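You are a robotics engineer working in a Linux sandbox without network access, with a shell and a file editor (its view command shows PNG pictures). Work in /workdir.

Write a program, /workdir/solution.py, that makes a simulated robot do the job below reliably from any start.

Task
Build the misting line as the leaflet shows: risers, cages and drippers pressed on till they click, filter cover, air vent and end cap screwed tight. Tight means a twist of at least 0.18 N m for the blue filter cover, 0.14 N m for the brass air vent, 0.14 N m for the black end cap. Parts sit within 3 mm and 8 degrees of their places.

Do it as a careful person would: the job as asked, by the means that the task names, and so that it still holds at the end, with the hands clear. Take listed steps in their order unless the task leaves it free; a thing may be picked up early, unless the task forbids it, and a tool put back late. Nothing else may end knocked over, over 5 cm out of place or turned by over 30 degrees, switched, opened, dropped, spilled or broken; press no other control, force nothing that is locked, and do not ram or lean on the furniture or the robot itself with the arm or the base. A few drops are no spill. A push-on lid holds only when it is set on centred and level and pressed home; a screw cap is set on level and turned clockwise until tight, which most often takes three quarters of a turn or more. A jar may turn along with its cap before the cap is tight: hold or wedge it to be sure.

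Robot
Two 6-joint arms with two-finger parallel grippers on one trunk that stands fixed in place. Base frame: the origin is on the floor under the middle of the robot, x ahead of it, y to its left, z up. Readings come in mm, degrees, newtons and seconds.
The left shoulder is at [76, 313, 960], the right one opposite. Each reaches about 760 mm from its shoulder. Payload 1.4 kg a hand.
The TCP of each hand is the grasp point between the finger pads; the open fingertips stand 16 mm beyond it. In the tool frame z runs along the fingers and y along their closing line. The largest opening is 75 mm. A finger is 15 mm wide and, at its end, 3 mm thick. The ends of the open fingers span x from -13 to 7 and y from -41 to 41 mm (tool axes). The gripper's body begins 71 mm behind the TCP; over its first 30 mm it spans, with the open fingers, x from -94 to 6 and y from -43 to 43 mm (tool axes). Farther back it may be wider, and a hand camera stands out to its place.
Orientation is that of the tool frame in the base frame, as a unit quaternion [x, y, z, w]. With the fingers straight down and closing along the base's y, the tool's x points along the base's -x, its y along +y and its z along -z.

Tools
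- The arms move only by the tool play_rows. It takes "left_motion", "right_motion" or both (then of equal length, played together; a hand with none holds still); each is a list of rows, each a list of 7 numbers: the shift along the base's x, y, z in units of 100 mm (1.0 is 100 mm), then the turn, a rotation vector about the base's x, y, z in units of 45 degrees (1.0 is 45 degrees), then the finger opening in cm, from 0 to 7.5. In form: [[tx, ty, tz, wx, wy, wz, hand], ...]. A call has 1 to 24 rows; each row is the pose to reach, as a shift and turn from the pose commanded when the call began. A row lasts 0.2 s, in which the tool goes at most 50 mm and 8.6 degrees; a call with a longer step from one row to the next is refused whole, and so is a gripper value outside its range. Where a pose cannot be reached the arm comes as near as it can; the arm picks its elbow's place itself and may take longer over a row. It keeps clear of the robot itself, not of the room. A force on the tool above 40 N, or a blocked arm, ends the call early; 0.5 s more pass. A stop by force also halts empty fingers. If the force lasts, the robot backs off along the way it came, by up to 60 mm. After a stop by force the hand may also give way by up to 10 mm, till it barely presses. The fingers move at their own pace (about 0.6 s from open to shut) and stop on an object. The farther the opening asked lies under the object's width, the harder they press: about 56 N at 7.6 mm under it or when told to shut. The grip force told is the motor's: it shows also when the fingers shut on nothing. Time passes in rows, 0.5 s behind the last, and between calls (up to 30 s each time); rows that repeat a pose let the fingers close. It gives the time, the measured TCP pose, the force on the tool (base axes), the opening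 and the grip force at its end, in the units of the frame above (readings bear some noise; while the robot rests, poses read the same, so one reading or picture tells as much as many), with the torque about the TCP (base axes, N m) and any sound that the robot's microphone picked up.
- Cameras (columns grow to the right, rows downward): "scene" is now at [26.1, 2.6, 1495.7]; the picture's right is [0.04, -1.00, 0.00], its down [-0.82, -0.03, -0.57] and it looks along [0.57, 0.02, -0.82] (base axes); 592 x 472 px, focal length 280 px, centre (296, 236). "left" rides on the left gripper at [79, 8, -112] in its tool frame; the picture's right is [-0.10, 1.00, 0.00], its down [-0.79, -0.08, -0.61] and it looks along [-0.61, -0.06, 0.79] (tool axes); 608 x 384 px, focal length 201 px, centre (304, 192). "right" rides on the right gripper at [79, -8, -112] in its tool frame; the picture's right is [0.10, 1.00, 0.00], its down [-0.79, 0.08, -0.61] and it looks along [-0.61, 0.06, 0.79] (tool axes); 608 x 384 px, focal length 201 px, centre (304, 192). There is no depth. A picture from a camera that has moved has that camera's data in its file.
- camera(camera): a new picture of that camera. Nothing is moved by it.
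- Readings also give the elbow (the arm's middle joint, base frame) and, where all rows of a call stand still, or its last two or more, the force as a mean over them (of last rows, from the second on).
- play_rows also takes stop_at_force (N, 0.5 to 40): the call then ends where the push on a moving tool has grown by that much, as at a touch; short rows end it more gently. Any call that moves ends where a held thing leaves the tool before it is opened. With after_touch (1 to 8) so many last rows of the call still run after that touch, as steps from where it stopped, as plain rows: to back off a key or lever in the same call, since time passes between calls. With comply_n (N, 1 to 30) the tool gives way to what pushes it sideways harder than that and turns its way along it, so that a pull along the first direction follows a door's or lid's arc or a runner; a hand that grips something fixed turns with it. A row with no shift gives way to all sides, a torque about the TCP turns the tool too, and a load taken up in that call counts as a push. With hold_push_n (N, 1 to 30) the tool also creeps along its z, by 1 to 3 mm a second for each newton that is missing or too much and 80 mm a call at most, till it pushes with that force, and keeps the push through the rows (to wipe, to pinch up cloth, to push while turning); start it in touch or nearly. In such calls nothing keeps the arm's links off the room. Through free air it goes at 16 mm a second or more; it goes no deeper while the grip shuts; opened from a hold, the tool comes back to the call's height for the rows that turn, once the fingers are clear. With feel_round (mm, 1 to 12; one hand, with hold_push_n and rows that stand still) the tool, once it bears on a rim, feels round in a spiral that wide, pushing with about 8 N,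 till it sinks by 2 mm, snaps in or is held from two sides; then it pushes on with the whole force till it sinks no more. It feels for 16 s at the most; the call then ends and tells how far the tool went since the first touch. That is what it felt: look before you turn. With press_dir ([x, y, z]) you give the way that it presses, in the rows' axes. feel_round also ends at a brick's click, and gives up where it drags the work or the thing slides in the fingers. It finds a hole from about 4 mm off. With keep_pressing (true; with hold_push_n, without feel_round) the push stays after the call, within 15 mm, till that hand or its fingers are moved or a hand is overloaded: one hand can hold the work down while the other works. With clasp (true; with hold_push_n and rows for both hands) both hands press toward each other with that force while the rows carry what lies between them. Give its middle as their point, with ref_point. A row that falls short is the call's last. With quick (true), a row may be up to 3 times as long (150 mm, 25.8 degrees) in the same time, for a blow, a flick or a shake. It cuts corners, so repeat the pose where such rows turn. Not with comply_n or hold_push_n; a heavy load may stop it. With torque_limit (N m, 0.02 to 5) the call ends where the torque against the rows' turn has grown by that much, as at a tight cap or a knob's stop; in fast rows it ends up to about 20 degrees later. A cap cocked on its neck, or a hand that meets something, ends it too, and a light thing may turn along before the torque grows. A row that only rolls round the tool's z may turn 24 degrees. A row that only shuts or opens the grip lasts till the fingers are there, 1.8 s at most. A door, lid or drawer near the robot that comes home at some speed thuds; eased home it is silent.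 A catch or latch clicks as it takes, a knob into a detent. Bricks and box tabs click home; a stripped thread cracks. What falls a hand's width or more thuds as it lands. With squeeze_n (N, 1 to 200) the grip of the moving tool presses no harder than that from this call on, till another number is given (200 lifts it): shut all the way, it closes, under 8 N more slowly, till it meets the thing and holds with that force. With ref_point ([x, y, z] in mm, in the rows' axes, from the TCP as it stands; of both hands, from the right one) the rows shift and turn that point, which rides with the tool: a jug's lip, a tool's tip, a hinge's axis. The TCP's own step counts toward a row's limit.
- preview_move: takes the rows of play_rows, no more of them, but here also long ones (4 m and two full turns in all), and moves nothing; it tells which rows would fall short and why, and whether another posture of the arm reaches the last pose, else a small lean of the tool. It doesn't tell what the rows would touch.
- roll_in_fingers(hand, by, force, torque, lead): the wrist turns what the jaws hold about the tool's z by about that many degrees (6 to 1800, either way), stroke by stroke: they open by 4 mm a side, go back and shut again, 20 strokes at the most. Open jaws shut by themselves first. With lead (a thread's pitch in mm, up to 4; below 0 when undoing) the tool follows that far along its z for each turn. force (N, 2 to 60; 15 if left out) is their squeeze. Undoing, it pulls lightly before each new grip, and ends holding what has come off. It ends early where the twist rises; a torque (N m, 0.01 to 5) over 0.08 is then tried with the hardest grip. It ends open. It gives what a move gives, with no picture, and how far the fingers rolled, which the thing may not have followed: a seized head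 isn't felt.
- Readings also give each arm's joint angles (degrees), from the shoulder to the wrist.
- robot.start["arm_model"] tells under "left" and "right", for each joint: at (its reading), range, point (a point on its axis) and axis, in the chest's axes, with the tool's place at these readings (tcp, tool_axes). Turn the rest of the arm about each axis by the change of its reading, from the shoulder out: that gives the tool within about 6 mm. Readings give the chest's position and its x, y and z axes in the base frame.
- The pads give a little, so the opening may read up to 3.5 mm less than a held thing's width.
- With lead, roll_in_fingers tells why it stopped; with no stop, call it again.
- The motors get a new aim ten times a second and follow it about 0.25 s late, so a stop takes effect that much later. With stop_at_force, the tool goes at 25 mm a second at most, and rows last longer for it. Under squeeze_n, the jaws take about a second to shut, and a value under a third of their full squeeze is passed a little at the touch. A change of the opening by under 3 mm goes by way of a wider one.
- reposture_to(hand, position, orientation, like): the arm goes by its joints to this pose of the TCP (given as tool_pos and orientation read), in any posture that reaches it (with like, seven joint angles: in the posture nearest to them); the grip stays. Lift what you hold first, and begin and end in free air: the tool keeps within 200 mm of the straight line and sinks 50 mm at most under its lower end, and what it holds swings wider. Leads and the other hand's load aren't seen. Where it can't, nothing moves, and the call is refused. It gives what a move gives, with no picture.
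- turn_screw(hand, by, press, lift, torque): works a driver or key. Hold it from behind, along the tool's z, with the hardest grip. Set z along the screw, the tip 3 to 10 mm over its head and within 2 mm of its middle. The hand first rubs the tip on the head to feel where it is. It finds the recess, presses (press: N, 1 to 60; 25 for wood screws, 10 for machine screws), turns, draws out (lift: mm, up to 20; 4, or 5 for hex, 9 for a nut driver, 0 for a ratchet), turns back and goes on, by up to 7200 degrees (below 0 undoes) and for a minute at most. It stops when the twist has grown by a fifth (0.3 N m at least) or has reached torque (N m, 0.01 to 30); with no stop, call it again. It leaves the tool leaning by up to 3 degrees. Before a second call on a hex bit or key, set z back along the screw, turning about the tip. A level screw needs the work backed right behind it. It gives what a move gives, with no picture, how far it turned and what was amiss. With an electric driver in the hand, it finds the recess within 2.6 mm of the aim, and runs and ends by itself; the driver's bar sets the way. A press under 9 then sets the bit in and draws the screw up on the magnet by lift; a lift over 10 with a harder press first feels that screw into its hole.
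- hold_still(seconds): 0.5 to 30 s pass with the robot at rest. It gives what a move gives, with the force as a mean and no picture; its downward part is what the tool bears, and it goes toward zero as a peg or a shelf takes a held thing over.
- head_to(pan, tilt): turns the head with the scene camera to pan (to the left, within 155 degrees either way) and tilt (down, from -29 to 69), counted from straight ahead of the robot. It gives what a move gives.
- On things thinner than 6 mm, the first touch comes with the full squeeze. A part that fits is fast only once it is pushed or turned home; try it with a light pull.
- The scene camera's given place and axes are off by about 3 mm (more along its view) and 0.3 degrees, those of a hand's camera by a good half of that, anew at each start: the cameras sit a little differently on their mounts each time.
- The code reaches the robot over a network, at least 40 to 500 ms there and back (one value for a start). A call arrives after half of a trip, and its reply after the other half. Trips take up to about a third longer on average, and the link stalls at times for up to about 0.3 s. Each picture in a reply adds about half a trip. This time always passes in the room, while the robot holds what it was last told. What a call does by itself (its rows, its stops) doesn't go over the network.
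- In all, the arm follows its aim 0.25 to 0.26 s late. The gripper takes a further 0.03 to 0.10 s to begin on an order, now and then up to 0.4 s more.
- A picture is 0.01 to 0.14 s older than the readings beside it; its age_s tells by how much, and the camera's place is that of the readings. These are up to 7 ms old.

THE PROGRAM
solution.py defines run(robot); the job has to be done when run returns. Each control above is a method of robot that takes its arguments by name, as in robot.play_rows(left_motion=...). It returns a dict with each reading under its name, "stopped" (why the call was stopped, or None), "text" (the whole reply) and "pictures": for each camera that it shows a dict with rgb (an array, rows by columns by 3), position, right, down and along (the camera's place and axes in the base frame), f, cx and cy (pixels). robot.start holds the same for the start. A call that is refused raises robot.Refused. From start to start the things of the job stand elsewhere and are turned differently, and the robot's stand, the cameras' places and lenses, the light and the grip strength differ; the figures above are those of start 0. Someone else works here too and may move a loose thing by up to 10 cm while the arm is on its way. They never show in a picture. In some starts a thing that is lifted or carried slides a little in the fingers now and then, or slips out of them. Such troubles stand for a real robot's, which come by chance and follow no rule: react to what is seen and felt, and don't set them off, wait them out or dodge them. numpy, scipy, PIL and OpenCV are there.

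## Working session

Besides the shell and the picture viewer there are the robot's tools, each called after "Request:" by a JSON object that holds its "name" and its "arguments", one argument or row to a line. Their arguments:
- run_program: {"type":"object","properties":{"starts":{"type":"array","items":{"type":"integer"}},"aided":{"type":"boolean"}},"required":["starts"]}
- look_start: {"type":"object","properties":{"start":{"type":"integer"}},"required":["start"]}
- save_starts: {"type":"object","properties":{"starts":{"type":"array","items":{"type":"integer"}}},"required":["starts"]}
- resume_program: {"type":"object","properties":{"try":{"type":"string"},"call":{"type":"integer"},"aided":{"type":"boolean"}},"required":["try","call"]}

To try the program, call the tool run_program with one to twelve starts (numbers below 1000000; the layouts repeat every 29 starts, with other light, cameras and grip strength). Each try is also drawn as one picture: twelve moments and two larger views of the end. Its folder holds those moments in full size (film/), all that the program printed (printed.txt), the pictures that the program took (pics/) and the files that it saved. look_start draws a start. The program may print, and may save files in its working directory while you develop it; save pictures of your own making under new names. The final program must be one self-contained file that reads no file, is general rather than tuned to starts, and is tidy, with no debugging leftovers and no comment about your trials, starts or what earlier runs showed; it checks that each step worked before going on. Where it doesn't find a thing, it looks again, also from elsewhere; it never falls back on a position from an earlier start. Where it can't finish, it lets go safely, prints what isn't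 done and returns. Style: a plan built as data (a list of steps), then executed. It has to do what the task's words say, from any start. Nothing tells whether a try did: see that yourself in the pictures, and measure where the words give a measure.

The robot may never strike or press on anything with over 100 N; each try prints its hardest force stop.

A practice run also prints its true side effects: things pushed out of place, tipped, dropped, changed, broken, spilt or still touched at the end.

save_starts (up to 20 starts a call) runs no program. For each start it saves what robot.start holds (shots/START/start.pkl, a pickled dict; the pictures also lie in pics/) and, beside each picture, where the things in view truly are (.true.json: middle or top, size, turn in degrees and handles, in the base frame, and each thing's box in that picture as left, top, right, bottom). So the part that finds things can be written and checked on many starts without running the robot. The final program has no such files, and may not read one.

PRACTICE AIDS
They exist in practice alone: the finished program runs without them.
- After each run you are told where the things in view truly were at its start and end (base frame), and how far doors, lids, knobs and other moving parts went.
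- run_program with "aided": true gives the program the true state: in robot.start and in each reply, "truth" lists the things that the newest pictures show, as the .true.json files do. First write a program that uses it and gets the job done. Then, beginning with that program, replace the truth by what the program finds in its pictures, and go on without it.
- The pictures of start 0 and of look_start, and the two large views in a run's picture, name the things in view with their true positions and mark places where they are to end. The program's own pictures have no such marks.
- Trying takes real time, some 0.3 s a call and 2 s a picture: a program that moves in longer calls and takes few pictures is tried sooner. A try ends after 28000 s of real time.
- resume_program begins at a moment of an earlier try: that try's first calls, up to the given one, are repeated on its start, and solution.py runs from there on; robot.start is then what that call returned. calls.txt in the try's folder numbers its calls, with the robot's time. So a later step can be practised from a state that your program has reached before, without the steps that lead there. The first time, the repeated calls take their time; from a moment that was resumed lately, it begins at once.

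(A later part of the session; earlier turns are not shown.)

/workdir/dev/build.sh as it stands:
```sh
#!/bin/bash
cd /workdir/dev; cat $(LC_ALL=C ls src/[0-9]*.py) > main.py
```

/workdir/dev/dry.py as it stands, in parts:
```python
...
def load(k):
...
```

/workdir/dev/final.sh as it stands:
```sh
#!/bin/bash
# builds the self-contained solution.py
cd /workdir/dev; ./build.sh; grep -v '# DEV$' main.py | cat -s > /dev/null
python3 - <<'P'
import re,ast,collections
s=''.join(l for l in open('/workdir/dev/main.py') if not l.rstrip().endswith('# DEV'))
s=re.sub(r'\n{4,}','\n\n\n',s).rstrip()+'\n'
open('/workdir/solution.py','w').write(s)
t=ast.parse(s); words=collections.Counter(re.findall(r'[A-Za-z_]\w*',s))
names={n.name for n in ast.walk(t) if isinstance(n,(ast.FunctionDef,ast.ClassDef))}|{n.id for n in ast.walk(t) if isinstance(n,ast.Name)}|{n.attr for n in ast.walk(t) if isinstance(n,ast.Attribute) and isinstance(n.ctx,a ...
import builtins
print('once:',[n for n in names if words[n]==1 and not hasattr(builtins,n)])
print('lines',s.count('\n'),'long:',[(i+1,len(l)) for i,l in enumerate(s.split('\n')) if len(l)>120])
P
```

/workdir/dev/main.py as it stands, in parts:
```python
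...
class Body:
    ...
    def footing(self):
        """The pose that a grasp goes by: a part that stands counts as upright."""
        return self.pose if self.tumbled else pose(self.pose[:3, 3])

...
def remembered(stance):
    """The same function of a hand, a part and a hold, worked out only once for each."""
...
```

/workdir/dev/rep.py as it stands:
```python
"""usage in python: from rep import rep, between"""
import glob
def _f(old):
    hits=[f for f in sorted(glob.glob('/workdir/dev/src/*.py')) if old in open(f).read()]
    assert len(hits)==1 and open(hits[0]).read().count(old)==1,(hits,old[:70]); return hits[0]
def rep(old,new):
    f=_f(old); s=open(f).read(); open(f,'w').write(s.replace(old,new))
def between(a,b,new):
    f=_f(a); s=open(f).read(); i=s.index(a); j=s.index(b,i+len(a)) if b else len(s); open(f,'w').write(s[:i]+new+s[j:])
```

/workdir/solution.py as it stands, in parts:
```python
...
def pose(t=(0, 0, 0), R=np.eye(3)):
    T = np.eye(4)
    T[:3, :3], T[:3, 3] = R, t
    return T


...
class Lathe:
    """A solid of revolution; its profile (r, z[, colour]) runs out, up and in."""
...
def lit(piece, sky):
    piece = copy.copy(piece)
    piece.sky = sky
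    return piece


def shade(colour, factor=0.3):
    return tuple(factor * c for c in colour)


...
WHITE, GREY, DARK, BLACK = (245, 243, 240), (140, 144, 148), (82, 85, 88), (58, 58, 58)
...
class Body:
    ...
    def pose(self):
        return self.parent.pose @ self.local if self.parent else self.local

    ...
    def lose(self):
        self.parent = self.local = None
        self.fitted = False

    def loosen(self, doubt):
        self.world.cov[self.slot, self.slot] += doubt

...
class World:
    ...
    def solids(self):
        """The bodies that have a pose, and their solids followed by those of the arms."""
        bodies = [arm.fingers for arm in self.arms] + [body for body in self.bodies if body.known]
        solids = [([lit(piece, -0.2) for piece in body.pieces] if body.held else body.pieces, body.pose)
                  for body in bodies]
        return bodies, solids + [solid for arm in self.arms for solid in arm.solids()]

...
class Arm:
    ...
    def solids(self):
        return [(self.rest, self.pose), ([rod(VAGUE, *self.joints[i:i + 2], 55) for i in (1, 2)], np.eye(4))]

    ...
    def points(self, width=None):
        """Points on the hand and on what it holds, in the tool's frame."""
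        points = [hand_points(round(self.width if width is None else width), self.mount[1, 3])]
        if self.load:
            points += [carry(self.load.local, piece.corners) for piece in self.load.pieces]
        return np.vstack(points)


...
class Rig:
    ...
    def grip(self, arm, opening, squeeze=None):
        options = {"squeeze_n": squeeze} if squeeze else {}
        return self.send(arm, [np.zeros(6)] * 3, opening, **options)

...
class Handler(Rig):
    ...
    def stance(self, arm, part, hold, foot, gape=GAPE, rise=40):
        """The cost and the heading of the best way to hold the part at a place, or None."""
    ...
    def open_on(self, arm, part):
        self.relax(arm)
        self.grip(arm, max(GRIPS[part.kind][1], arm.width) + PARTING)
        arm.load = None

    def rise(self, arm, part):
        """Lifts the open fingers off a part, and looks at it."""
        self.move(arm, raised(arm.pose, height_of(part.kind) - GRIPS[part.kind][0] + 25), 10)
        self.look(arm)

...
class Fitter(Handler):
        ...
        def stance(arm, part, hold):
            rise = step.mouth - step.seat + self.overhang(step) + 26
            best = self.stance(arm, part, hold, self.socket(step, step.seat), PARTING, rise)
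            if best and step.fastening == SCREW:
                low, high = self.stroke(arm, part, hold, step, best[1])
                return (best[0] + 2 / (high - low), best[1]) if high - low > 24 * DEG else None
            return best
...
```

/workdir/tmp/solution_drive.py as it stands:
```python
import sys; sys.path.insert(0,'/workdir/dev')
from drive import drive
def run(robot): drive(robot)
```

```bash
cd /workdir/dev; python3 - <<'P'
from rep import rep, between
rep('''        solids = [([lit(piece, -0.2) for piece in body.pieces] if body.held else body.pieces, body.pose)
                  for body in bodies]
        return bodies, solids + [solid for arm in self.arms for solid in arm.solids()]''','''        return bodies, [body.solid() for body in bodies] + [solid for arm in self.arms for solid in arm.solids()]''')
rep('''    def corners(self, T=None):''','''    def solid(self):
        """Its pieces and its pose. The hand shades a held part; one that lies stands out from its own shadow."""
        sky = -0.2 if self.held else 0.6 if self.tumbled else None
        return [lit(piece, sky) for piece in self.pieces] if sky else self.pieces, self.pose

    def corners(self, T=None):''')
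rep('''             Lathe(GREY, [(0, 32.8), (14.65, 32.8), (14.65, 41), (12.4, 42.7, shade(GREY, 1.15)),
                          (0, 42.7, shade(GREY, 1.15))])],''','''             Lathe(GREY, [(0, 32.8), (14.65, 32.8, shade(GREY, 0.55)), (14.65, 41), (12.4, 42.7, shade(GREY, 1.15)),
                          (0, 42.7, shade(GREY, 1.15))])],''')
rep("max(scores, default=0) > 0.5:","max(scores, default=0) > 0.48:")
rep('''            self.grip(arm, opening)
            part.loosen(part.slack)
            raise Trouble''','''            self.grip(arm, opening)
            self.rise(arm, part)
            part.lose(fallen=True)
            raise Trouble''')
rep('''                arm.load.lose(fallen=True)
                arm.load = None
''','''                arm.load.lose(fallen=True)
                self.open_on(arm, arm.load)
''')
rep('''        return remembered(lambda arm, part, hold: self.stance(arm, part, hold, part.footing() if place is None else place))
''','''        def stance(arm, part, hold):
            return self.stance(arm, part, hold, part.footing() if place is None else place)
        return remembered(stance)
''')
P
./build.sh; cp ../solution.py ../tmp/keep.py; ./final.sh; cp ../tmp/solution_drive.py ../solution.py; cat dry2.py
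```

```text
once: []
lines 1988 long: [(898, 121)]
"""kinematic dry run with fallen parts"""
from dry import *
import collections
def rest(kind,b,xy,yaw,inv):
    h=side_view(kind)[1]; best=None
    for t in ([180] if inv else range(60,121)):
        T=pose(R=rot(UP*yaw)@rot([0,t*DEG,0]))@pose(-UP*h); z=-b.corners(T)[:,2].min()
        if not best or z<best[0]: best=(z,pose([*xy,TABLE+z])@T)
    return best[1]
NAMES=['screen','cover','end cap','vent','dripper 1','yellow riser','yellow nozzle','yellow spinner','yellow cage']
if __name__=='__main__':
  names=os.environ.get('STEPS'); names=names.split(',') if names else NAMES
  for k in map(int,sys.argv[1:]):
    g0=load(k); g0.wide=(0,0); g0.cur=None; g0.least=30; rng=np.random.default_rng(k+int(os.environ.get('SEED',0)))
    for a in g0.arms: g0.park(a)
    for step in PLAN:
        if step.name in names:
          for rep_ in range(2):
            g=pickle.loads(pickle.dumps(g0)); w=g.world; ps=g.stock(step.kind); p=ps[0]
            for o in ps[1:]: o.fitted=True
            a,b=p.pose[:2,3],g.socket(step,0)[:2]
            for _ in range(200):
                xy=a+(b-a)*rng.random()**3+rng.normal(size=2)*45; yaw=rng.random()*2*np.pi
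                inv=step.kind=='end cap' and rep_ or step.kind=='cage' and rep_
                T=rest(step.kind,p,xy,yaw,inv)
                if w.room(p.corners(T),[p],floor=False).min()>0 and xy[0]>350: break
            p.tumble(T); g.step=step; g.txt=''; g.least=30; t1=time.time(); rm=w.room(p.corners(T),[p],floor=False).min()
            keep=pickle.dumps(g)
            try: g.fit(step); ok='ok'
            except Trouble as e: ok=f'FAIL {e}'; os.makedirs('/workdir/tmp/fails',exist_ok=True); open(f'/workdir/tmp/fails/{k}_{step.kind.split()[-1]}_{xy[0]:.0f}.pkl','wb').write(keep)
            print(f'{k} {step.kind:12s} ({xy[0]:.0f},{xy[1]:.0f}) yaw{(yaw/DEG+180)%360-180:+.0f} t{np.arccos(T[2,2])/DEG:.0f} r{rm:.0f} {time.time()-t1:.0f}s {ok[:16]}{g.txt} room {g.least:.0f}',flush=True)
        p=next(b for b in g0.world.of_kind(step.kind) if not b.fitted); p.put(g0.parts[step.host],pose((step.x,0,step.seat)),STANDING); p.fitted=True; g0.parts[step.name]=p
```

```bash
cd /workdir/dev; python3 - <<'P'
from rep import rep, between
rep('''                arm.load.lose(fallen=True)
                self.open_on(arm, arm.load)
''','''                part, arm.load = arm.load, None
                part.lose(fallen=True)
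                self.open_on(arm, part)
''')
rep('''    amount = np.histogram2d(*points[:, :2].T, edges, weights=patch.evidence * patch.depth ** 2 * (points[:, 2] < 800))[0]
    amount = cv2.GaussianBlur(amount, (0, 0), np.sqrt(area) / 8) / 10
''','''    weights = patch.evidence * patch.depth ** 2 * (points[:, 2] < 800) / 10
    amount = cv2.GaussianBlur(np.histogram2d(*points[:, :2].T, edges, weights=weights)[0], (0, 0), np.sqrt(area) / 8)
''')
P
./final.sh; cp ../tmp/solution_drive.py ../solution.py; cat ../solution.py; cat summ.py
```

```text
once: []
lines 1989 long: []
import sys; sys.path.insert(0,'/workdir/dev')
from drive import drive
def run(robot): drive(robot)
"""summ.py NNN : one line for each try of a batch"""
import sys,glob,re
for d in sorted(glob.glob(f'/workdir/runs/{sys.argv[1]}_*'),key=lambda d:int(d.split('start')[1])):
    try: L=open(d+'/log.txt').read().split('\n')
    except OSError: continue
    out=[]; 
    for l in L:
        if l.startswith('## ') and not l.startswith('## end state'): nm=l[3:].split(' state')[0]; out.append([''.join(w[0] if i==0 and len(nm.split())>1 and w!='dripper' else w[:3] for i,w in enumerate(nm.split())),0,[]])
        elif ' rim ' in l: out[-1][1]+=1
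        elif ' trouble ' in l: out[-1][2].append(l.split(']')[0].strip()+'] '+l.split('what=')[1].replace('the ','')[:48])
        elif ' LOST ' in l: out[-1][2].append('LOST')
        elif 'Error' in l or 'main.Trouble' in l: out and out[-1][2].append(l[:80])
    end=[l for l in L if l.startswith('##')][-1:] 
    print(d.split('/')[-1],len(out),'|',' '.join(f'{n}'+(f'*{r}' if r else '')+(str(t).replace("'",'') if t else '') for n,r,t in out if r or t),'|',end and end[0][3:])
```

Request:
{"name": "run_program", "arguments": {
  "starts": [1034,1018,1021,1022,1023,1024,1025,1027,1028,1029,1031,1032]
}}

```text
start 1034: the program ran to its end; ended at 2422 s after 1289 calls; force stops 0; side effects: none; picture: runs/038_start1034/film.png
truly, at the start (base frame, mm): orange nozzle middle [493.0, -86.0, 768.0], turned -70.0 degrees; white spinner middle [434.0, 90.0, 745.0], turned -119.0 degrees; orange nozzle middle [508.0, -126.0, 768.0], turned -70.0 degrees; white spinner middle [456.0, -21.0, 745.0], turned -77.0 degrees; orange nozzle middle [522.0, -166.0, 768.0], turned -70.0 degrees; white spinner middle [399.0, 32.0, 745.0], turned -64.0 degrees; filter screen middle [433.0, 324.0, 775.0], turned -71.0 degrees; rubber seal middle [529.0, 280.0, 758.0], turned -77.0 degrees; green riser middle [509.0, 97.0, 790.0], turned -93.0 degrees; grey cage middle [534.0, -286.0, 761.0], turned -110.0 degrees; yellow riser middle [514.0, 187.0, 790.0], turned -93.0 degrees; grey cage middle [717.0, -302.0, 761.0], turned -83.0 degrees; blue riser middle [512.0, 142.0, 790.0], turned -93.0 degrees; grey cage middle [618.0, -262.0, 761.0], turned -123.0 degrees; red dripper middle [507.0, 52.0, 764.0], turned -93.0 degrees; red dripper middle [504.0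, 7.0, 764.0], turned -93.0 degrees
truly, at the end (base frame, mm): orange nozzle middle [625.0, 40.0, 881.0], turned -54.0 degrees; white spinner middle [626.0, 40.0, 892.0], turned -115.0 degrees; orange nozzle middle [626.0, 100.0, 881.0], turned -48.0 degrees; orange nozzle middle [626.0, -20.0, 881.0], turned -59.0 degrees; white spinner middle [625.0, 101.0, 892.0], turned -49.0 degrees; rubber seal middle [625.0, 231.0, 797.0], turned -82.0 degrees; green riser middle [625.0, 100.0, 833.0], turned -89.0 degrees; grey cage middle [625.0, 100.0, 888.0], turned -77.0 degrees; yellow riser middle [625.0, 40.0, 833.0], turned -103.0 degrees; grey cage middle [625.0, 40.0, 888.0], turned -50.0 degrees; blue riser middle [625.0, -20.0, 833.0], turned -111.0 degrees; grey cage middle [625.0, -20.0, 888.0], turned -99.0 degrees; red dripper middle [625.0, -115.0, 807.0], turned -119.0 degrees; red dripper middle [625.0, -73.0, 807.0], turned -104.0 degrees; blue filter cover middle [625.0, 230.0, 839.0], turned -130.0 degrees; brass air vent middle [625.0, 158.0, 814.0], turned -69.0 degrees

start 1018: the program ran to its end; ended at 1914 s after 1017 calls; force stops 0; side effects: none; picture: runs/038_start1018/film.png
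truly, at the start (base frame, mm): orange nozzle middle [511.0, -164.0, 768.0], turned -94.0 degrees; white spinner middle [406.0, 21.0, 745.0], turned -91.0 degrees; orange nozzle middle [507.0, -207.0, 768.0], turned -94.0 degrees; white spinner middle [430.0, -28.0, 745.0], turned -93.0 degrees; orange nozzle middle [504.0, -250.0, 768.0], turned -94.0 degrees; white spinner middle [426.0, -73.0, 745.0], turned -111.0 degrees; filter screen middle [644.0, 332.0, 775.0], turned -53.0 degrees; rubber seal middle [549.0, 218.0, 758.0], turned -91.0 degrees; green riser middle [512.0, 49.0, 790.0], turned -102.0 degrees; grey cage middle [426.0, -194.0, 761.0], turned -64.0 degrees; yellow riser middle [531.0, 137.0, 790.0], turned -102.0 degrees; blue riser middle [522.0, 93.0, 790.0], turned -102.0 degrees; grey cage middle [528.0, -317.0, 761.0], turned -79.0 degrees; red dripper middle [503.0, 5.0, 764.0], turned -102.0 degrees; red dripper middle [494.0, -39.0, 764.0], turned -102.0 degrees; blue filter cover middle [762.0, 282.0, 779.0], turned -67.0 degrees
truly, at the end (base frame, mm): orange nozzle middle [626.0, 50.0, 881.0], turned -73.0 degrees; white spinner middle [626.0, 50.0, 892.0], turned -77.0 degrees; orange nozzle middle [625.0, -70.0, 881.0], turned -84.0 degrees; white spinner middle [626.0, -9.0, 892.0], turned -102.0 degrees; orange nozzle middle [625.0, -10.0, 881.0], turned -73.0 degrees; white spinner middle [626.0, -69.0, 892.0], turned -121.0 degrees; rubber seal middle [625.0, 180.0, 797.0], turned -92.0 degrees; green riser middle [625.0, 50.0, 833.0], turned -97.0 degrees; grey cage middle [625.0, 50.0, 888.0], turned -35.0 degrees; yellow riser middle [625.0, -10.0, 833.0], turned -110.0 degrees; grey cage middle [625.0, -70.0, 888.0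], turned -105.0 degrees; blue riser middle [625.0, -70.0, 833.0], turned -119.0 degrees; grey cage middle [625.0, -10.0, 888.0], turned -50.0 degrees; red dripper middle [625.0, -165.0, 807.0], turned -130.0 degrees; red dripper middle [625.0, -123.0, 807.0], turned -115.0 degrees; blue filter cover middle [625.0, 180.0, 839.0], turned -91.0 degrees

start 1021: the program ran to its end; ended at 1909 s after 1021 calls; force stops 0; side effects: none; picture: runs/038_start1021/film.png
truly, at the start (base frame, mm): orange nozzle middle [490.0, -109.0, 768.0], turned -71.0 degrees; white spinner middle [445.0, 76.0, 745.0], turned -121.0 degrees; orange nozzle middle [504.0, -149.0, 768.0], turned -71.0 degrees; white spinner middle [405.0, 146.0, 745.0], turned -112.0 degrees; orange nozzle middle [517.0, -190.0, 768.0], turned -71.0 degrees; white spinner middle [463.0, 28.0, 745.0], turned -55.0 degrees; filter screen middle [525.0, 232.0, 775.0], turned -82.0 degrees; rubber seal middle [421.0, 232.0, 758.0], turned -93.0 degrees; green riser middle [537.0, 71.0, 790.0], turned -84.0 degrees; grey cage middle [430.0, -251.0, 761.0], turned -85.0 degrees; yellow riser middle [528.0, 160.0, 790.0], turned -84.0 degrees; grey cage middle [590.0, -237.0, 761.0], turned -92.0 degrees; blue riser middle [533.0, 116.0, 790.0], turned -84.0 degrees; grey cage middle [660.0, -304.0, 761.0], turned -71.0 degrees; red dripper middle [542.0, 26.0, 764.0], turned -84.0 degrees; red dripper middle [546.0, -19.0, 764.0], turned -84.0 degrees
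truly, at the end (base frame, mm): orange nozzle middle [626.0, 40.0, 881.0], turned -51.0 degrees; white spinner middle [626.0, -20.0, 892.0], turned -140.0 degrees; orange nozzle middle [626.0, 100.0, 881.0], turned -43.0 degrees; white spinner middle [626.0, 40.0, 892.0], turned -111.0 degrees; orange nozzle middle [625.0, -20.0, 881.0], turned -58.0 degrees; white spinner middle [626.0, 100.0, 892.0], turned -40.0 degrees; rubber seal middle [625.0, 229.0, 797.0], turned -89.0 degrees; green riser middle [625.0, 100.0, 833.0], turned -79.0 degrees; grey cage middle [625.0, 100.0, 888.0], turned -48.0 degrees; yellow riser middle [625.0, 40.0, 833.0], turned -93.0 degrees; grey cage middle [625.0, -20.0, 888.0], turned -72.0 degrees; blue riser middle [625.0, -20.0, 833.0], turned -101.0 degrees; grey cage middle [625.0, 40.0, 888.0], turned -40.0 degrees; red dripper middle [625.0, -115.0, 807.0], turned -156.0 degrees; red dripper middle [625.0, -73.0, 807.0], turned -92.0 degrees; blue filter cover middle [625.0, 230.0, 839.0], turned -140.0 degrees

start 1022: the program ran to its end; ended at 1856 s after 959 calls; force stops 0; side effects: none; picture: runs/038_start1022/film.png
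truly, at the start (base frame, mm): orange nozzle middle [501.0, -75.0, 768.0], turned -82.0 degrees; white spinner middle [426.0, 103.0, 745.0], turned -91.0 degrees; orange nozzle middle [507.0, -118.0, 768.0], turned -82.0 degrees; white spinner middle [392.0, 51.0, 745.0], turned -71.0 degrees; orange nozzle middle [513.0, -160.0, 768.0], turned -82.0 degrees; white spinner middle [412.0, -3.0, 745.0], turned -88.0 degrees; filter screen middle [559.0, 320.0, 775.0], turned -91.0 degrees; rubber seal middle [421.0, 250.0, 758.0], turned -83.0 degrees; green riser middle [527.0, 96.0, 790.0], turned -81.0 degrees; grey cage middle [474.0, -242.0, 761.0], turned -119.0 degrees; yellow riser middle [514.0, 185.0, 790.0], turned -81.0 degrees; grey cage middle [558.0, -272.0, 761.0], turned -88.0 degrees; blue riser middle [521.0, 141.0, 790.0], turned -81.0 degrees; grey cage middle [656.0, -234.0, 761.0], turned -114.0 degrees; red dripper middle [534.0, 52.0, 764.0], turned -81.0 degrees; red dripper middle [541.0, 7.0, 764.0], turned -81.0 degrees
truly, at the end (base frame, mm): orange nozzle middle [625.0, -20.0, 881.0], turned -83.0 degrees; white spinner middle [626.0, -20.0, 892.0], turned -114.0 degrees; orange nozzle middle [626.0, 100.0, 881.0], turned -60.0 degrees; white spinner middle [626.0, 40.0, 892.0], turned -58.0 degrees; orange nozzle middle [626.0, 40.0, 881.0], turned -58.0 degrees; white spinner middle [626.0, 100.0, 892.0], turned -67.0 degrees; rubber seal middle [625.0, 229.0, 797.0], turned -83.0 degrees; green riser middle [625.0, 100.0, 833.0], turned -78.0 degrees; grey cage middle [625.0, 100.0, 888.0], turned -85.0 degrees; yellow riser middle [625.0, 40.0, 833.0], turned -92.0 degrees; grey cage middle [625.0, 40.0, 888.0], turned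 -60.0 degrees; blue riser middle [625.0, -20.0, 833.0], turned -99.0 degrees; grey cage middle [625.0, -20.0, 888.0], turned -94.0 degrees; red dripper middle [625.0, -115.0, 807.0], turned -112.0 degrees; red dripper middle [625.0, -73.0, 807.0], turned -92.0 degrees; blue filter cover middle [625.0, 230.0, 839.0], turned -130.0 degrees

start 1023: the program ran to its end; ended at 1993 s after 1124 calls; force stops 0; side effects: none; picture: runs/038_start1023/film.png
truly, at the start (base frame, mm): orange nozzle middle [488.0, -52.0, 768.0], turned -92.0 degrees; white spinner middle [430.0, 136.0, 745.0], turned -75.0 degrees; orange nozzle middle [487.0, -95.0, 768.0], turned -92.0 degrees; white spinner middle [390.0, 21.0, 745.0], turned -81.0 degrees; orange nozzle middle [485.0, -138.0, 768.0], turned -92.0 degrees; white spinner middle [423.0, 174.0, 745.0], turned -106.0 degrees; filter screen middle [488.0, 338.0, 775.0], turned -119.0 degrees; rubber seal middle [398.0, 240.0, 758.0], turned -87.0 degrees; green riser middle [499.0, 118.0, 790.0], turned -100.0 degrees; grey cage middle [505.0, -202.0, 761.0], turned -71.0 degrees; yellow riser middle [514.0, 207.0, 790.0], turned -100.0 degrees; grey cage middle [588.0, -202.0, 761.0], turned -80.0 degrees; blue riser middle [507.0, 163.0, 790.0], turned -100.0 degrees; grey cage middle [677.0, -253.0, 761.0], turned -105.0 degrees; red dripper middle [491.0, 74.0, 764.0], turned -100.0 degrees; red dripper middle [484.0, 30.0, 764.0], turned -100.0 degrees
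truly, at the end (base frame, mm): orange nozzle middle [626.0, 30.0, 881.0], turned -78.0 degrees; white spinner middle [625.0, 90.0, 892.0], turned -74.0 degrees; orange nozzle middle [625.0, 90.0, 881.0], turned -74.0 degrees; white spinner middle [626.0, 150.0, 892.0], turned -54.0 degrees; orange nozzle middle [626.0, 150.0, 881.0], turned -62.0 degrees; white spinner middle [626.0, 29.0, 892.0], turned -111.0 degrees; rubber seal middle [624.0, 280.0, 797.0], turned -78.0 degrees; green riser middle [625.0, 150.0, 833.0], turned -92.0 degrees; grey cage middle [625.0, 150.0, 888.0], turned -36.0 degrees; yellow riser middle [625.0, 90.0, 833.0], turned -109.0 degrees; grey cage middle [625.0, 90.0, 888.0], turned -31.0 degrees; blue riser middle [625.0, 30.0, 833.0], turned -108.0 degrees; grey cage middle [625.0, 30.0, 888.0], turned -79.0 degrees; red dripper middle [625.0, -65.0, 807.0], turned -131.0 degrees; red dripper middle [625.0, -23.0, 807.0], turned -111.0 degrees; blue filter cover middle [625.0, 280.0, 839.0], turned -92.0 degrees
yellow cage: the cage doesn't go in

start 1024: the program ran to its end; ended at 2011 s after 1062 calls; force stops 0; side effects: none; picture: runs/038_start1024/film.png
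truly, at the start (base frame, mm): orange nozzle middle [515.0, -65.0, 768.0], turned -79.0 degrees; white spinner middle [381.0, 23.0, 745.0], turned -107.0 degrees; orange nozzle middle [523.0, -107.0, 768.0], turned -79.0 degrees; white spinner middle [432.0, 72.0, 745.0], turned -65.0 degrees; orange nozzle middle [532.0, -150.0, 768.0], turned -79.0 degrees; white spinner middle [385.0, -33.0, 745.0], turned -73.0 degrees; filter screen middle [432.0, 290.0, 775.0], turned -67.0 degrees; rubber seal middle [512.0, 264.0, 758.0], turned -65.0 degrees; green riser middle [503.0, 94.0, 790.0], turned -84.0 degrees; grey cage middle [540.0, -313.0, 761.0], turned -77.0 degrees; yellow riser middle [494.0, 183.0, 790.0], turned -84.0 degrees; grey cage middle [583.0, -229.0, 761.0], turned -78.0 degrees; blue riser middle [499.0, 138.0, 790.0], turned -84.0 degrees; grey cage middle [630.0, -300.0, 761.0], turned -92.0 degrees; red dripper middle [508.0, 49.0, 764.0], turned -84.0 degrees; red dripper middle [513.0, 4.0, 764.0], turned -84.0 degrees
truly, at the end (base frame, mm): orange nozzle middle [626.0, 40.0, 881.0], turned -65.0 degrees; white spinner middle [626.0, 40.0, 892.0], turned -90.0 degrees; orange nozzle middle [625.0, 100.0, 881.0], turned -57.0 degrees; orange nozzle middle [626.0, -20.0, 881.0], turned -70.0 degrees; white spinner middle [626.0, 100.0, 892.0], turned -47.0 degrees; rubber seal middle [625.0, 229.0, 797.0], turned -61.0 degrees; green riser middle [625.0, 100.0, 833.0], turned -79.0 degrees; grey cage middle [625.0, 100.0, 888.0], turned -41.0 degrees; yellow riser middle [625.0, 40.0, 833.0], turned -95.0 degrees; grey cage middle [625.0, -20.0, 888.0], turned -58.0 degrees; blue riser middle [625.0, -20.0, 833.0], turned -104.0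 degrees; grey cage middle [625.0, 40.0, 888.0], turned -60.0 degrees; red dripper middle [625.0, -115.0, 807.0], turned -109.0 degrees; red dripper middle [625.0, -73.0, 807.0], turned -97.0 degrees; blue filter cover middle [625.0, 230.0, 839.0], turned -115.0 degrees; brass air vent middle [625.0, 158.0, 814.0], turned -57.0 degrees

start 1025: the program ran to its end; ended at 2086 s after 993 calls; force stops 0; side effects: none; picture: runs/038_start1025/film.png
truly, at the start (base frame, mm): orange nozzle middle [511.0, -115.0, 768.0], turned -92.0 degrees; white spinner middle [463.0, 10.0, 745.0], turned -51.0 degrees; orange nozzle middle [510.0, -158.0, 768.0], turned -92.0 degrees; white spinner middle [473.0, 80.0, 745.0], turned -72.0 degrees; orange nozzle middle [508.0, -201.0, 768.0], turned -92.0 degrees; white spinner middle [419.0, -58.0, 745.0], turned -119.0 degrees; filter screen middle [545.0, 329.0, 775.0], turned -64.0 degrees; rubber seal middle [435.0, 250.0, 758.0], turned -95.0 degrees; green riser middle [537.0, 95.0, 790.0], turned -96.0 degrees; grey cage middle [415.0, -184.0, 761.0], turned -84.0 degrees; yellow riser middle [546.0, 185.0, 790.0], turned -96.0 degrees; grey cage middle [570.0, -309.0, 761.0], turned -60.0 degrees; blue riser middle [541.0, 140.0, 790.0], turned -96.0 degrees; grey cage middle [744.0, -267.0, 761.0], turned -56.0 degrees; red dripper middle [532.0, 50.0, 764.0], turned -96.0 degrees; red dripper middle [528.0, 5.0, 764.0], turned -96.0 degrees
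truly, at the end (base frame, mm): orange nozzle middle [625.0, 100.0, 881.0], turned -70.0 degrees; white spinner middle [625.0, 40.0, 892.0], turned -38.0 degrees; orange nozzle middle [625.0, 40.0, 881.0], turned -70.0 degrees; white spinner middle [626.0, -21.0, 892.0], turned -88.0 degrees; orange nozzle middle [625.0, -20.0, 881.0], turned -77.0 degrees; white spinner middle [625.0, 99.0, 892.0], turned -93.0 degrees; rubber seal middle [624.0, 230.0, 797.0], turned -94.0 degrees; green riser middle [625.0, 100.0, 833.0], turned -93.0 degrees; grey cage middle [625.0, 100.0, 888.0], turned -50.0 degrees; yellow riser middle [625.0, 40.0, 833.0], turned -107.0 degrees; grey cage middle [625.0, 40.0, 888.0], turned -28.0 degrees; blue riser middle [625.0, -20.0, 833.0], turned -111.0 degrees; grey cage middle [625.0, -20.0, 888.0], turned -33.0 degrees; red dripper middle [625.0, -115.0, 807.0], turned -121.0 degrees; red dripper middle [625.0, -73.0, 807.0], turned -107.0 degrees; blue filter cover middle [625.0, 230.0, 839.0], turned -124.0 degrees

start 1027: the program ran to its end; ended at 1776 s after 976 calls; force stops 0; side effects: none; picture: runs/038_start1027/film.png
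truly, at the start (base frame, mm): orange nozzle middle [440.0, -168.0, 768.0], turned -60.0 degrees; white spinner middle [344.0, 41.0, 745.0], turned -62.0 degrees; orange nozzle middle [462.0, -205.0, 768.0], turned -60.0 degrees; white spinner middle [359.0, 5.0, 745.0], turned -65.0 degrees; orange nozzle middle [483.0, -242.0, 768.0], turned -60.0 degrees; white spinner middle [422.0, -70.0, 745.0], turned -110.0 degrees; filter screen middle [437.0, 282.0, 775.0], turned -84.0 degrees; rubber seal middle [395.0, 114.0, 758.0], turned -109.0 degrees; green riser middle [491.0, 39.0, 790.0], turned -81.0 degrees; grey cage middle [350.0, -223.0, 761.0], turned -62.0 degrees; yellow riser middle [477.0, 128.0, 790.0], turned -81.0 degrees; grey cage middle [452.0, -344.0, 761.0], turned -97.0 degrees; blue riser middle [484.0, 84.0, 790.0], turned -81.0 degrees; grey cage middle [560.0, -329.0, 761.0], turned -89.0 degrees; red dripper middle [498.0, -5.0, 764.0], turned -81.0 degrees; red dripper middle [505.0, -50.0, 764.0], turned -81.0 degrees
truly, at the end (base frame, mm): orange nozzle middle [575.0, 50.0, 881.0], turned -36.0 degrees; white spinner middle [576.0, -70.0, 892.0], turned -88.0 degrees; orange nozzle middle [576.0, -70.0, 881.0], turned -50.0 degrees; white spinner middle [576.0, -10.0, 892.0], turned -51.0 degrees; orange nozzle middle [576.0, -10.0, 881.0], turned -39.0 degrees; white spinner middle [576.0, 50.0, 892.0], turned -91.0 degrees; rubber seal middle [574.0, 180.0, 797.0], turned -94.0 degrees; green riser middle [575.0, 50.0, 833.0], turned -76.0 degrees; grey cage middle [575.0, 50.0, 888.0], turned -27.0 degrees; yellow riser middle [575.0, -10.0, 833.0], turned -90.0 degrees; grey cage middle [575.0, -10.0, 888.0], turned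 -61.0 degrees; blue riser middle [575.0, -70.0, 833.0], turned -99.0 degrees; grey cage middle [575.0, -70.0, 888.0], turned -62.0 degrees; red dripper middle [575.0, -165.0, 807.0], turned -156.0 degrees; red dripper middle [575.0, -123.0, 807.0], turned -91.0 degrees; blue filter cover middle [575.0, 180.0, 839.0], turned -89.0 degrees

start 1028: the program ran to its end; ended at 2234 s after 1140 calls; force stops 0; side effects: none; picture: runs/038_start1028/film.png
truly, at the start (base frame, mm): orange nozzle middle [497.0, -86.0, 768.0], turned -56.0 degrees; white spinner middle [379.0, 65.0, 745.0], turned -73.0 degrees; orange nozzle middle [521.0, -122.0, 768.0], turned -56.0 degrees; white spinner middle [430.0, 102.0, 745.0], turned -86.0 degrees; orange nozzle middle [545.0, -157.0, 768.0], turned -56.0 degrees; white spinner middle [428.0, -29.0, 745.0], turned -69.0 degrees; filter screen middle [534.0, 362.0, 775.0], turned -89.0 degrees; rubber seal middle [486.0, 278.0, 758.0], turned -83.0 degrees; green riser middle [503.0, 85.0, 790.0], turned -104.0 degrees; grey cage middle [503.0, -288.0, 761.0], turned -82.0 degrees; yellow riser middle [524.0, 173.0, 790.0], turned -104.0 degrees; grey cage middle [722.0, -277.0, 761.0], turned -125.0 degrees; blue riser middle [514.0, 129.0, 790.0], turned -104.0 degrees; grey cage middle [579.0, -229.0, 761.0], turned -89.0 degrees; red dripper middle [492.0, 42.0, 764.0], turned -104.0 degrees; red dripper middle [481.0, -2.0, 764.0], turned -104.0 degrees
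truly, at the end (base frame, mm): orange nozzle middle [626.0, 100.0, 881.0], turned -34.0 degrees; white spinner middle [625.0, 41.0, 892.0], turned -62.0 degrees; orange nozzle middle [625.0, 40.0, 881.0], turned -39.0 degrees; orange nozzle middle [625.0, -20.0, 881.0], turned -46.0 degrees; white spinner middle [626.0, 100.0, 892.0], turned -48.0 degrees; rubber seal middle [625.0, 230.0, 797.0], turned -88.0 degrees; green riser middle [625.0, 100.0, 833.0], turned -98.0 degrees; grey cage middle [625.0, 100.0, 888.0], turned -48.0 degrees; yellow riser middle [625.0, 40.0, 833.0], turned -114.0 degrees; grey cage middle [625.0, 40.0, 888.0], turned -95.0 degrees; blue riser middle [625.0, -20.0, 833.0], turned -119.0 degrees; grey cage middle [625.0, -20.0, 888.0], turned -71.0 degrees; red dripper middle [625.0, -115.0, 807.0], turned -137.0 degrees; red dripper middle [625.0, -73.0, 807.0], turned -118.0 degrees; blue filter cover middle [625.0, 230.0, 839.0], turned -146.0 degrees; brass air vent middle [625.0, 158.0, 814.0], turned -71.0 degrees

start 1029: the program ran to its end; ended at 2357 s after 1150 calls; force stops 0; side effects: none; picture: runs/038_start1029/film.png
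truly, at the start (base frame, mm): orange nozzle middle [502.0, -125.0, 768.0], turned -58.0 degrees; white spinner middle [446.0, 89.0, 745.0], turned -88.0 degrees; orange nozzle middle [525.0, -161.0, 768.0], turned -58.0 degrees; white spinner middle [408.0, 37.0, 745.0], turned -121.0 degrees; orange nozzle middle [548.0, -198.0, 768.0], turned -58.0 degrees; white spinner middle [423.0, -7.0, 745.0], turned -74.0 degrees; filter screen middle [463.0, 361.0, 775.0], turned -108.0 degrees; rubber seal middle [461.0, 276.0, 758.0], turned -121.0 degrees; green riser middle [517.0, 72.0, 790.0], turned -97.0 degrees; grey cage middle [432.0, -268.0, 761.0], turned -120.0 degrees; yellow riser middle [527.0, 161.0, 790.0], turned -97.0 degrees; grey cage middle [558.0, -292.0, 761.0], turned -62.0 degrees; blue riser middle [522.0, 116.0, 790.0], turned -97.0 degrees; grey cage middle [613.0, -274.0, 761.0], turned -69.0 degrees; red dripper middle [512.0, 27.0, 764.0], turned -97.0 degrees; red dripper middle [506.0, -18.0, 764.0], turned -97.0 degrees
truly, at the end (base frame, mm): orange nozzle middle [626.0, 99.0, 881.0], turned -33.0 degrees; white spinner middle [626.0, -21.0, 892.0], turned -107.0 degrees; orange nozzle middle [626.0, 40.0, 881.0], turned -35.0 degrees; white spinner middle [626.0, 40.0, 892.0], turned -107.0 degrees; orange nozzle middle [626.0, -20.0, 881.0], turned -37.0 degrees; white spinner middle [626.0, 100.0, 892.0], turned -55.0 degrees; rubber seal middle [625.0, 229.0, 797.0], turned -126.0 degrees; green riser middle [625.0, 100.0, 833.0], turned -91.0 degrees; grey cage middle [625.0, 100.0, 888.0], turned -81.0 degrees; yellow riser middle [625.0, 40.0, 833.0], turned -105.0 degrees; grey cage middle [625.0, 40.0, 888.0], turned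 -32.0 degrees; blue riser middle [625.0, -20.0, 833.0], turned -113.0 degrees; grey cage middle [625.0, -20.0, 888.0], turned -46.0 degrees; red dripper middle [625.0, -115.0, 807.0], turned -122.0 degrees; red dripper middle [625.0, -73.0, 807.0], turned -106.0 degrees; blue filter cover middle [625.0, 230.0, 839.0], turned -116.0 degrees

start 1031: the program ran to its end; ended at 2123 s after 1043 calls; force stops 0; side effects: none; picture: runs/038_start1031/film.png
truly, at the start (base frame, mm): orange nozzle middle [526.0, -102.0, 768.0], turned -88.0 degrees; white spinner middle [391.0, 30.0, 745.0], turned -75.0 degrees; orange nozzle middle [528.0, -145.0, 768.0], turned -88.0 degrees; white spinner middle [410.0, 87.0, 745.0], turned -64.0 degrees; orange nozzle middle [530.0, -188.0, 768.0], turned -88.0 degrees; white spinner middle [456.0, 44.0, 745.0], turned -77.0 degrees; filter screen middle [506.0, 335.0, 775.0], turned -80.0 degrees; rubber seal middle [543.0, 249.0, 758.0], turned -92.0 degrees; green riser middle [527.0, 88.0, 790.0], turned -96.0 degrees; grey cage middle [478.0, -248.0, 761.0], turned -117.0 degrees; yellow riser middle [536.0, 178.0, 790.0], turned -96.0 degrees; grey cage middle [535.0, -283.0, 761.0], turned -87.0 degrees; blue riser middle [532.0, 133.0, 790.0], turned -96.0 degrees; grey cage middle [690.0, -219.0, 761.0], turned -68.0 degrees; red dripper middle [523.0, 43.0, 764.0], turned -96.0 degrees; red dripper middle [518.0, -2.0, 764.0], turned -96.0 degrees
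truly, at the end (base frame, mm): orange nozzle middle [625.0, 100.0, 881.0], turned -66.0 degrees; white spinner middle [626.0, 40.0, 892.0], turned -74.0 degrees; orange nozzle middle [626.0, 40.0, 881.0], turned -69.0 degrees; white spinner middle [625.0, 100.0, 892.0], turned -53.0 degrees; orange nozzle middle [626.0, -20.0, 881.0], turned -75.0 degrees; white spinner middle [626.0, -20.0, 892.0], turned -91.0 degrees; rubber seal middle [625.0, 230.0, 797.0], turned -39.0 degrees; green riser middle [625.0, 100.0, 833.0], turned -92.0 degrees; grey cage middle [625.0, 100.0, 888.0], turned -84.0 degrees; yellow riser middle [625.0, 40.0, 833.0], turned -105.0 degrees; grey cage middle [625.0, 40.0, 888.0], turned -58.0 degrees; blue riser middle [625.0, -20.0, 833.0], turned -112.0 degrees; grey cage middle [625.0, -20.0, 888.0], turned -73.0 degrees; red dripper middle [625.0, -115.0, 807.0], turned -121.0 degrees; red dripper middle [625.0, -73.0, 807.0], turned -107.0 degrees; blue filter cover middle [625.0, 230.0, 839.0], turned -125.0 degrees
green spinner: the spinner isn't where it was

start 1032: the program ran to its end; ended at 1955 s after 1056 calls; force stops 0; side effects: none; picture: runs/038_start1032/film.png
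truly, at the start (base frame, mm): orange nozzle middle [500.0, -108.0, 768.0], turned -87.0 degrees; white spinner middle [394.0, 100.0, 745.0], turned -93.0 degrees; orange nozzle middle [502.0, -151.0, 768.0], turned -87.0 degrees; white spinner middle [426.0, 23.0, 745.0], turned -72.0 degrees; orange nozzle middle [505.0, -194.0, 768.0], turned -87.0 degrees; white spinner middle [403.0, -69.0, 745.0], turned -72.0 degrees; filter screen middle [604.0, 378.0, 775.0], turned -72.0 degrees; rubber seal middle [464.0, 287.0, 758.0], turned -96.0 degrees; green riser middle [523.0, 86.0, 790.0], turned -99.0 degrees; grey cage middle [415.0, -195.0, 761.0], turned -96.0 degrees; yellow riser middle [538.0, 174.0, 790.0], turned -99.0 degrees; grey cage middle [550.0, -268.0, 761.0], turned -116.0 degrees; blue riser middle [530.0, 130.0, 790.0], turned -99.0 degrees; grey cage middle [676.0, -283.0, 761.0], turned -96.0 degrees; red dripper middle [516.0, 41.0, 764.0], turned -99.0 degrees; red dripper middle [509.0, -3.0, 764.0], turned -99.0 degrees
truly, at the end (base frame, mm): orange nozzle middle [626.0, 100.0, 881.0], turned -64.0 degrees; white spinner middle [626.0, 40.0, 892.0], turned -86.0 degrees; orange nozzle middle [626.0, 40.0, 881.0], turned -65.0 degrees; white spinner middle [626.0, -20.0, 892.0], turned -83.0 degrees; orange nozzle middle [626.0, -20.0, 881.0], turned -71.0 degrees; white spinner middle [626.0, 100.0, 892.0], turned -45.0 degrees; rubber seal middle [625.0, 229.0, 797.0], turned -100.0 degrees; green riser middle [625.0, 100.0, 833.0], turned -95.0 degrees; grey cage middle [625.0, 100.0, 888.0], turned -61.0 degrees; yellow riser middle [625.0, 40.0, 833.0], turned -109.0 degrees; grey cage middle [625.0, 40.0, 888.0], turned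 -89.0 degrees; blue riser middle [625.0, -20.0, 833.0], turned -121.0 degrees; grey cage middle [625.0, -20.0, 888.0], turned -72.0 degrees; red dripper middle [625.0, -115.0, 807.0], turned -158.0 degrees; red dripper middle [625.0, -73.0, 807.0], turned -110.0 degrees; blue filter cover middle [625.0, 230.0, 839.0], turned -122.0 degrees
```

```bash
cd /workdir/dev; ./final.sh; cp ../solution.py ../tmp/final_v2a.py; python3 summ.py 038; grep -c . ../runs/038_start1023/log.txt; sed -n '/## yellow cage/,/## blue cage/p' ../runs/038_start1023/log.txt | cut -c1-170 | head -70
```

```text
once: []
lines 1989 long: []
038_start1018 19 | ycag*1 bcag*3 | end state 1017 t=1913.5 real=1733 cpu=92
038_start1021 19 | sea*9 dri2*2 yspi*1 gcag*2 ycag*1 | end state 1021 t=1909.3 real=1739 cpu=89
038_start1022 19 | sea*2 gcag*1 ycag*1 bcag*2 | end state 959 t=1856.2 real=1696 cpu=87
038_start1023 19 | cov*1 yspi*2 gcag*4 ycag*14["[1039] cage doesnt go in"] bcag*2 | end state 1124 t=1992.7 real=1845 cpu=87
038_start1024 19 | sea*3 cov*1 gcag*2 ycag*1 bcag*1 | end state 1062 t=2011.2 real=1795 cpu=88
038_start1025 19 | cov*1 gris*1 gcag*4 ycag*2 | end state 993 t=2085.4 real=1836 cpu=84
038_start1027 19 | cov*2 dri2*1 gcag*5 ycag*3 bcag*1 | end state 976 t=1775.5 real=1667 cpu=77
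038_start1028 19 | cov*4 gcag*2 ycag*3 bcag*3 | end state 1140 t=2234.2 real=2013 cpu=86
038_start1029 19 | sea*9 ven*2 ynoz*1 gcag*5 ycag*1 bcag*1 | end state 1150 t=2357.0 real=2028 cpu=88
038_start1031 19 | dri2*1 gspi["[768] spinner isnt where it was"] gcag*1 ycag*4 bcag*6 | end state 1043 t=2123.1 real=1952 cpu=94
038_start1032 19 | cov*2 ycag*7 bcag*2 | end state 1056 t=1955.0 real=1821 cpu=90
038_start1034 19 | sea*11 cov*1 dri2*2 yris*7 gcag*4 ycag*5 bcag*11 | end state 1289 t=2421.8 real=2131 cpu=93
326
## yellow cage state 904 t=1667.6 real=1591 cpu=74
  [904] way arm=right cost=0.90 angles=[61.0 10.6 34.8] sign=0.87
  [907] hover part=cage:0.67 moved=[0.02 0.01 -0.01]
  [912] around part=cage:0.74 off=[-0.86 -1.4 -3.0]
  [916] rest off=[1.1 -0.32 0.89] elbow=118.50
  [917] grip width=27.90
  [919] held part=cage:0.83 width=27.90 shift=[0.18 0.12 -0.4 -0.16 0.11 0.29]
  [922] held part=cage:0.63 width=27.90 shift=[-0.07 0.02 0.13 0.03 -0.18 -0.05]
  [930] held part=cage:0.64 width=27.90 shift=[-0.89 -0.3 2.6 0.1 -2.5 -0.16]
  [935] rim aim=[0.76 0.53 3.6] nod=[1.2 0.67 0.55] at=[2.3 1.1 -0.76] want=[0 0] force=[-4.2 -3.1 1.7] elbow=54.10
  [941] rim aim=[0.49 0.27 2.0] nod=[1.9 0.09 0.29] at=[2.1 1.7 -0.18] want=[-0.77 -0.4] force=[-0.9 0 1.9] elbow=55.10
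  [944] held part=cage:0.65 width=27.90 shift=[0.05 0 -0.32 0.07 0.57 -0.11]
  [948] rim aim=[0.45 0.35 2.1] nod=[0.04 0.7 -0.14] at=[-0.01 1.3 -1.2] want=[-1.3 -0.46] force=[-1.3 -1.1 1.0] elbow=55.50
  [955] rim aim=[0.35 0.61 2.3] nod=[0.36 0.76 0.08] at=[1.2 1.4 -0.88] want=[-1.1 -0.77] force=[-2.7 -2.5 2.5] elbow=55.80
  [958] held part=cage:0.67 width=27.90 shift=[0.01 0 -0.06 -0 0.01 0]
  [964] rim aim=[-0.08 0.47 2.3] nod=[0.4 0.23 -0.23] at=[1.9 1.0 -0.87] want=[-0.81 -1.1] force=[-0.1 0.3 2.3] elbow=55.70
  [972] rim aim=[0.14 0.18 4.9] nod=[0.01 0.43 0.99] at=[0.59 -0.57 -1.1] want=[-0.42 -0.01] force=[-4.4 -2.6 1.2] elbow=55.20
  [975] held part=cage:0.58 width=27.90 shift=[-0.01 0 0 0.02 0.07 -0.03]
  [979] rim aim=[0.43 0.21 3.5] nod=[0.82 0.76 0.22] at=[1.8 0.16 -1.0] want=[-1.7 -1.3] force=[-0.6 0.8 3.2] elbow=56.60
  [985] rim aim=[0.62 0.15 6.0] nod=[1.1 -0.34 0.37] at=[1.0 1.1 -0.92] want=[-0.38 0.29] force=[1.1 -0.2 4.0] elbow=55.60
  [988] held part=cage:0.66 width=27.90 shift=[0.02 -0 -0.07 0.01 -0.06 -0.02]
  [992] rim aim=[0.61 -0.05 2.0] nod=[1.5 -0.01 -0.14] at=[0.96 0.41 -1.3] want=[-2.2 -1.2] force=[-0.1 -0.4 2.1] elbow=55.80
  [999] rim aim=[0.77 -0.03 7.0] nod=[0.43 0.25 1.0] at=[0.35 0.36 -1.0] want=[-0.56 0.67] force=[-0.3 0.3 1.5] elbow=54.60
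  [1002] held part=cage:0.58 width=27.90 shift=[0.01 0 -0.04 0 -0.01 -0.01]
  [1004] rim aim=[0.05 0.29 2.4] nod=[-0.17 1.9 -1.4] at=[0.75 1.6 -1.6] want=[-0.02 0.88] force=[-1.6 -0.4 0.9] elbow=54.20
  [1012] rim aim=[0.93 -0.23 5.0] nod=[1.2 0.19 0.52] at=[1.3 0.66 -0.87] want=[-2.2 -1.3] force=[0.9 0.1 2.3] elbow=57.30
  [1015] held part=cage:0.62 width=27.90 shift=[-0.02 0.01 0.03 0.01 0.03 -0.01]
  [1020] rim aim=[0.57 -0.14 7.0] nod=[0.08 0.96 -0.84] at=[1.3 1.4 -0.7] want=[0.02 0.59] force=[3.2 1.7 2.6] elbow=55.00
  [1028] rim aim=[-0.01 0.95 5.0] nod=[0.3 -0.34 2.3] at=[0.18 -0.44 -0.99] want=[-0.1 -1.3] force=[-0.9 -0.1 1.9] elbow=55.50
  [1031] put back part=cage:0.62
  [1033] held part=cage:0.39 width=27.90 shift=[-0 0 -0 -0 -0 0]
  [1039] trouble step=yellow cage what=the cage doesn't go in
  [1042] way arm=left cost=0.16 angles=[50.0 -40.6 -20.7] sign=0.77
  [1045] hover part=cage:0.65 moved=[-0.2 -0.17 0.1]
  [1051] around part=cage:0.68 off=[-0.49 1.7 -1.2]
  [1054] rest off=[0.09 0.46 -0.53] elbow=126.00
  [1055] grip width=27.70
  [1057] held part=cage:0.70 width=27.70 shift=[-0.28 -0.51 0.73 0.47 1.2 -0.56]
  [1060] held part=cage:0.57 width=27.70 shift=[-0.09 0.21 -0.45 -0.33 -0.43 0.4]
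  [1064] held part=cage:0.53 width=27.70 shift=[-0.02 0.05 -0.1 -0.04 0.08 0.05]
  [1067] in aim=[0.52 -0.45 3.6] nod=[-0.08 0.46 -7.6] at=[-0.08 0.46 -7.6] want=[0 0] force=[0.4 0.4 0.4] elbow=76.50
  [1069] push n=2 at=[0.8 -0.66 -1.6] force=[-0.8 -0.2 3.5] heard=snap part=cage:0.53
  [1073] left part=cage:0.60 at=[0.1 -0.04 0] lean=[-0.28 0.18]
## blue cage state 1073 t=1914.9 real=1791 cpu=84
```

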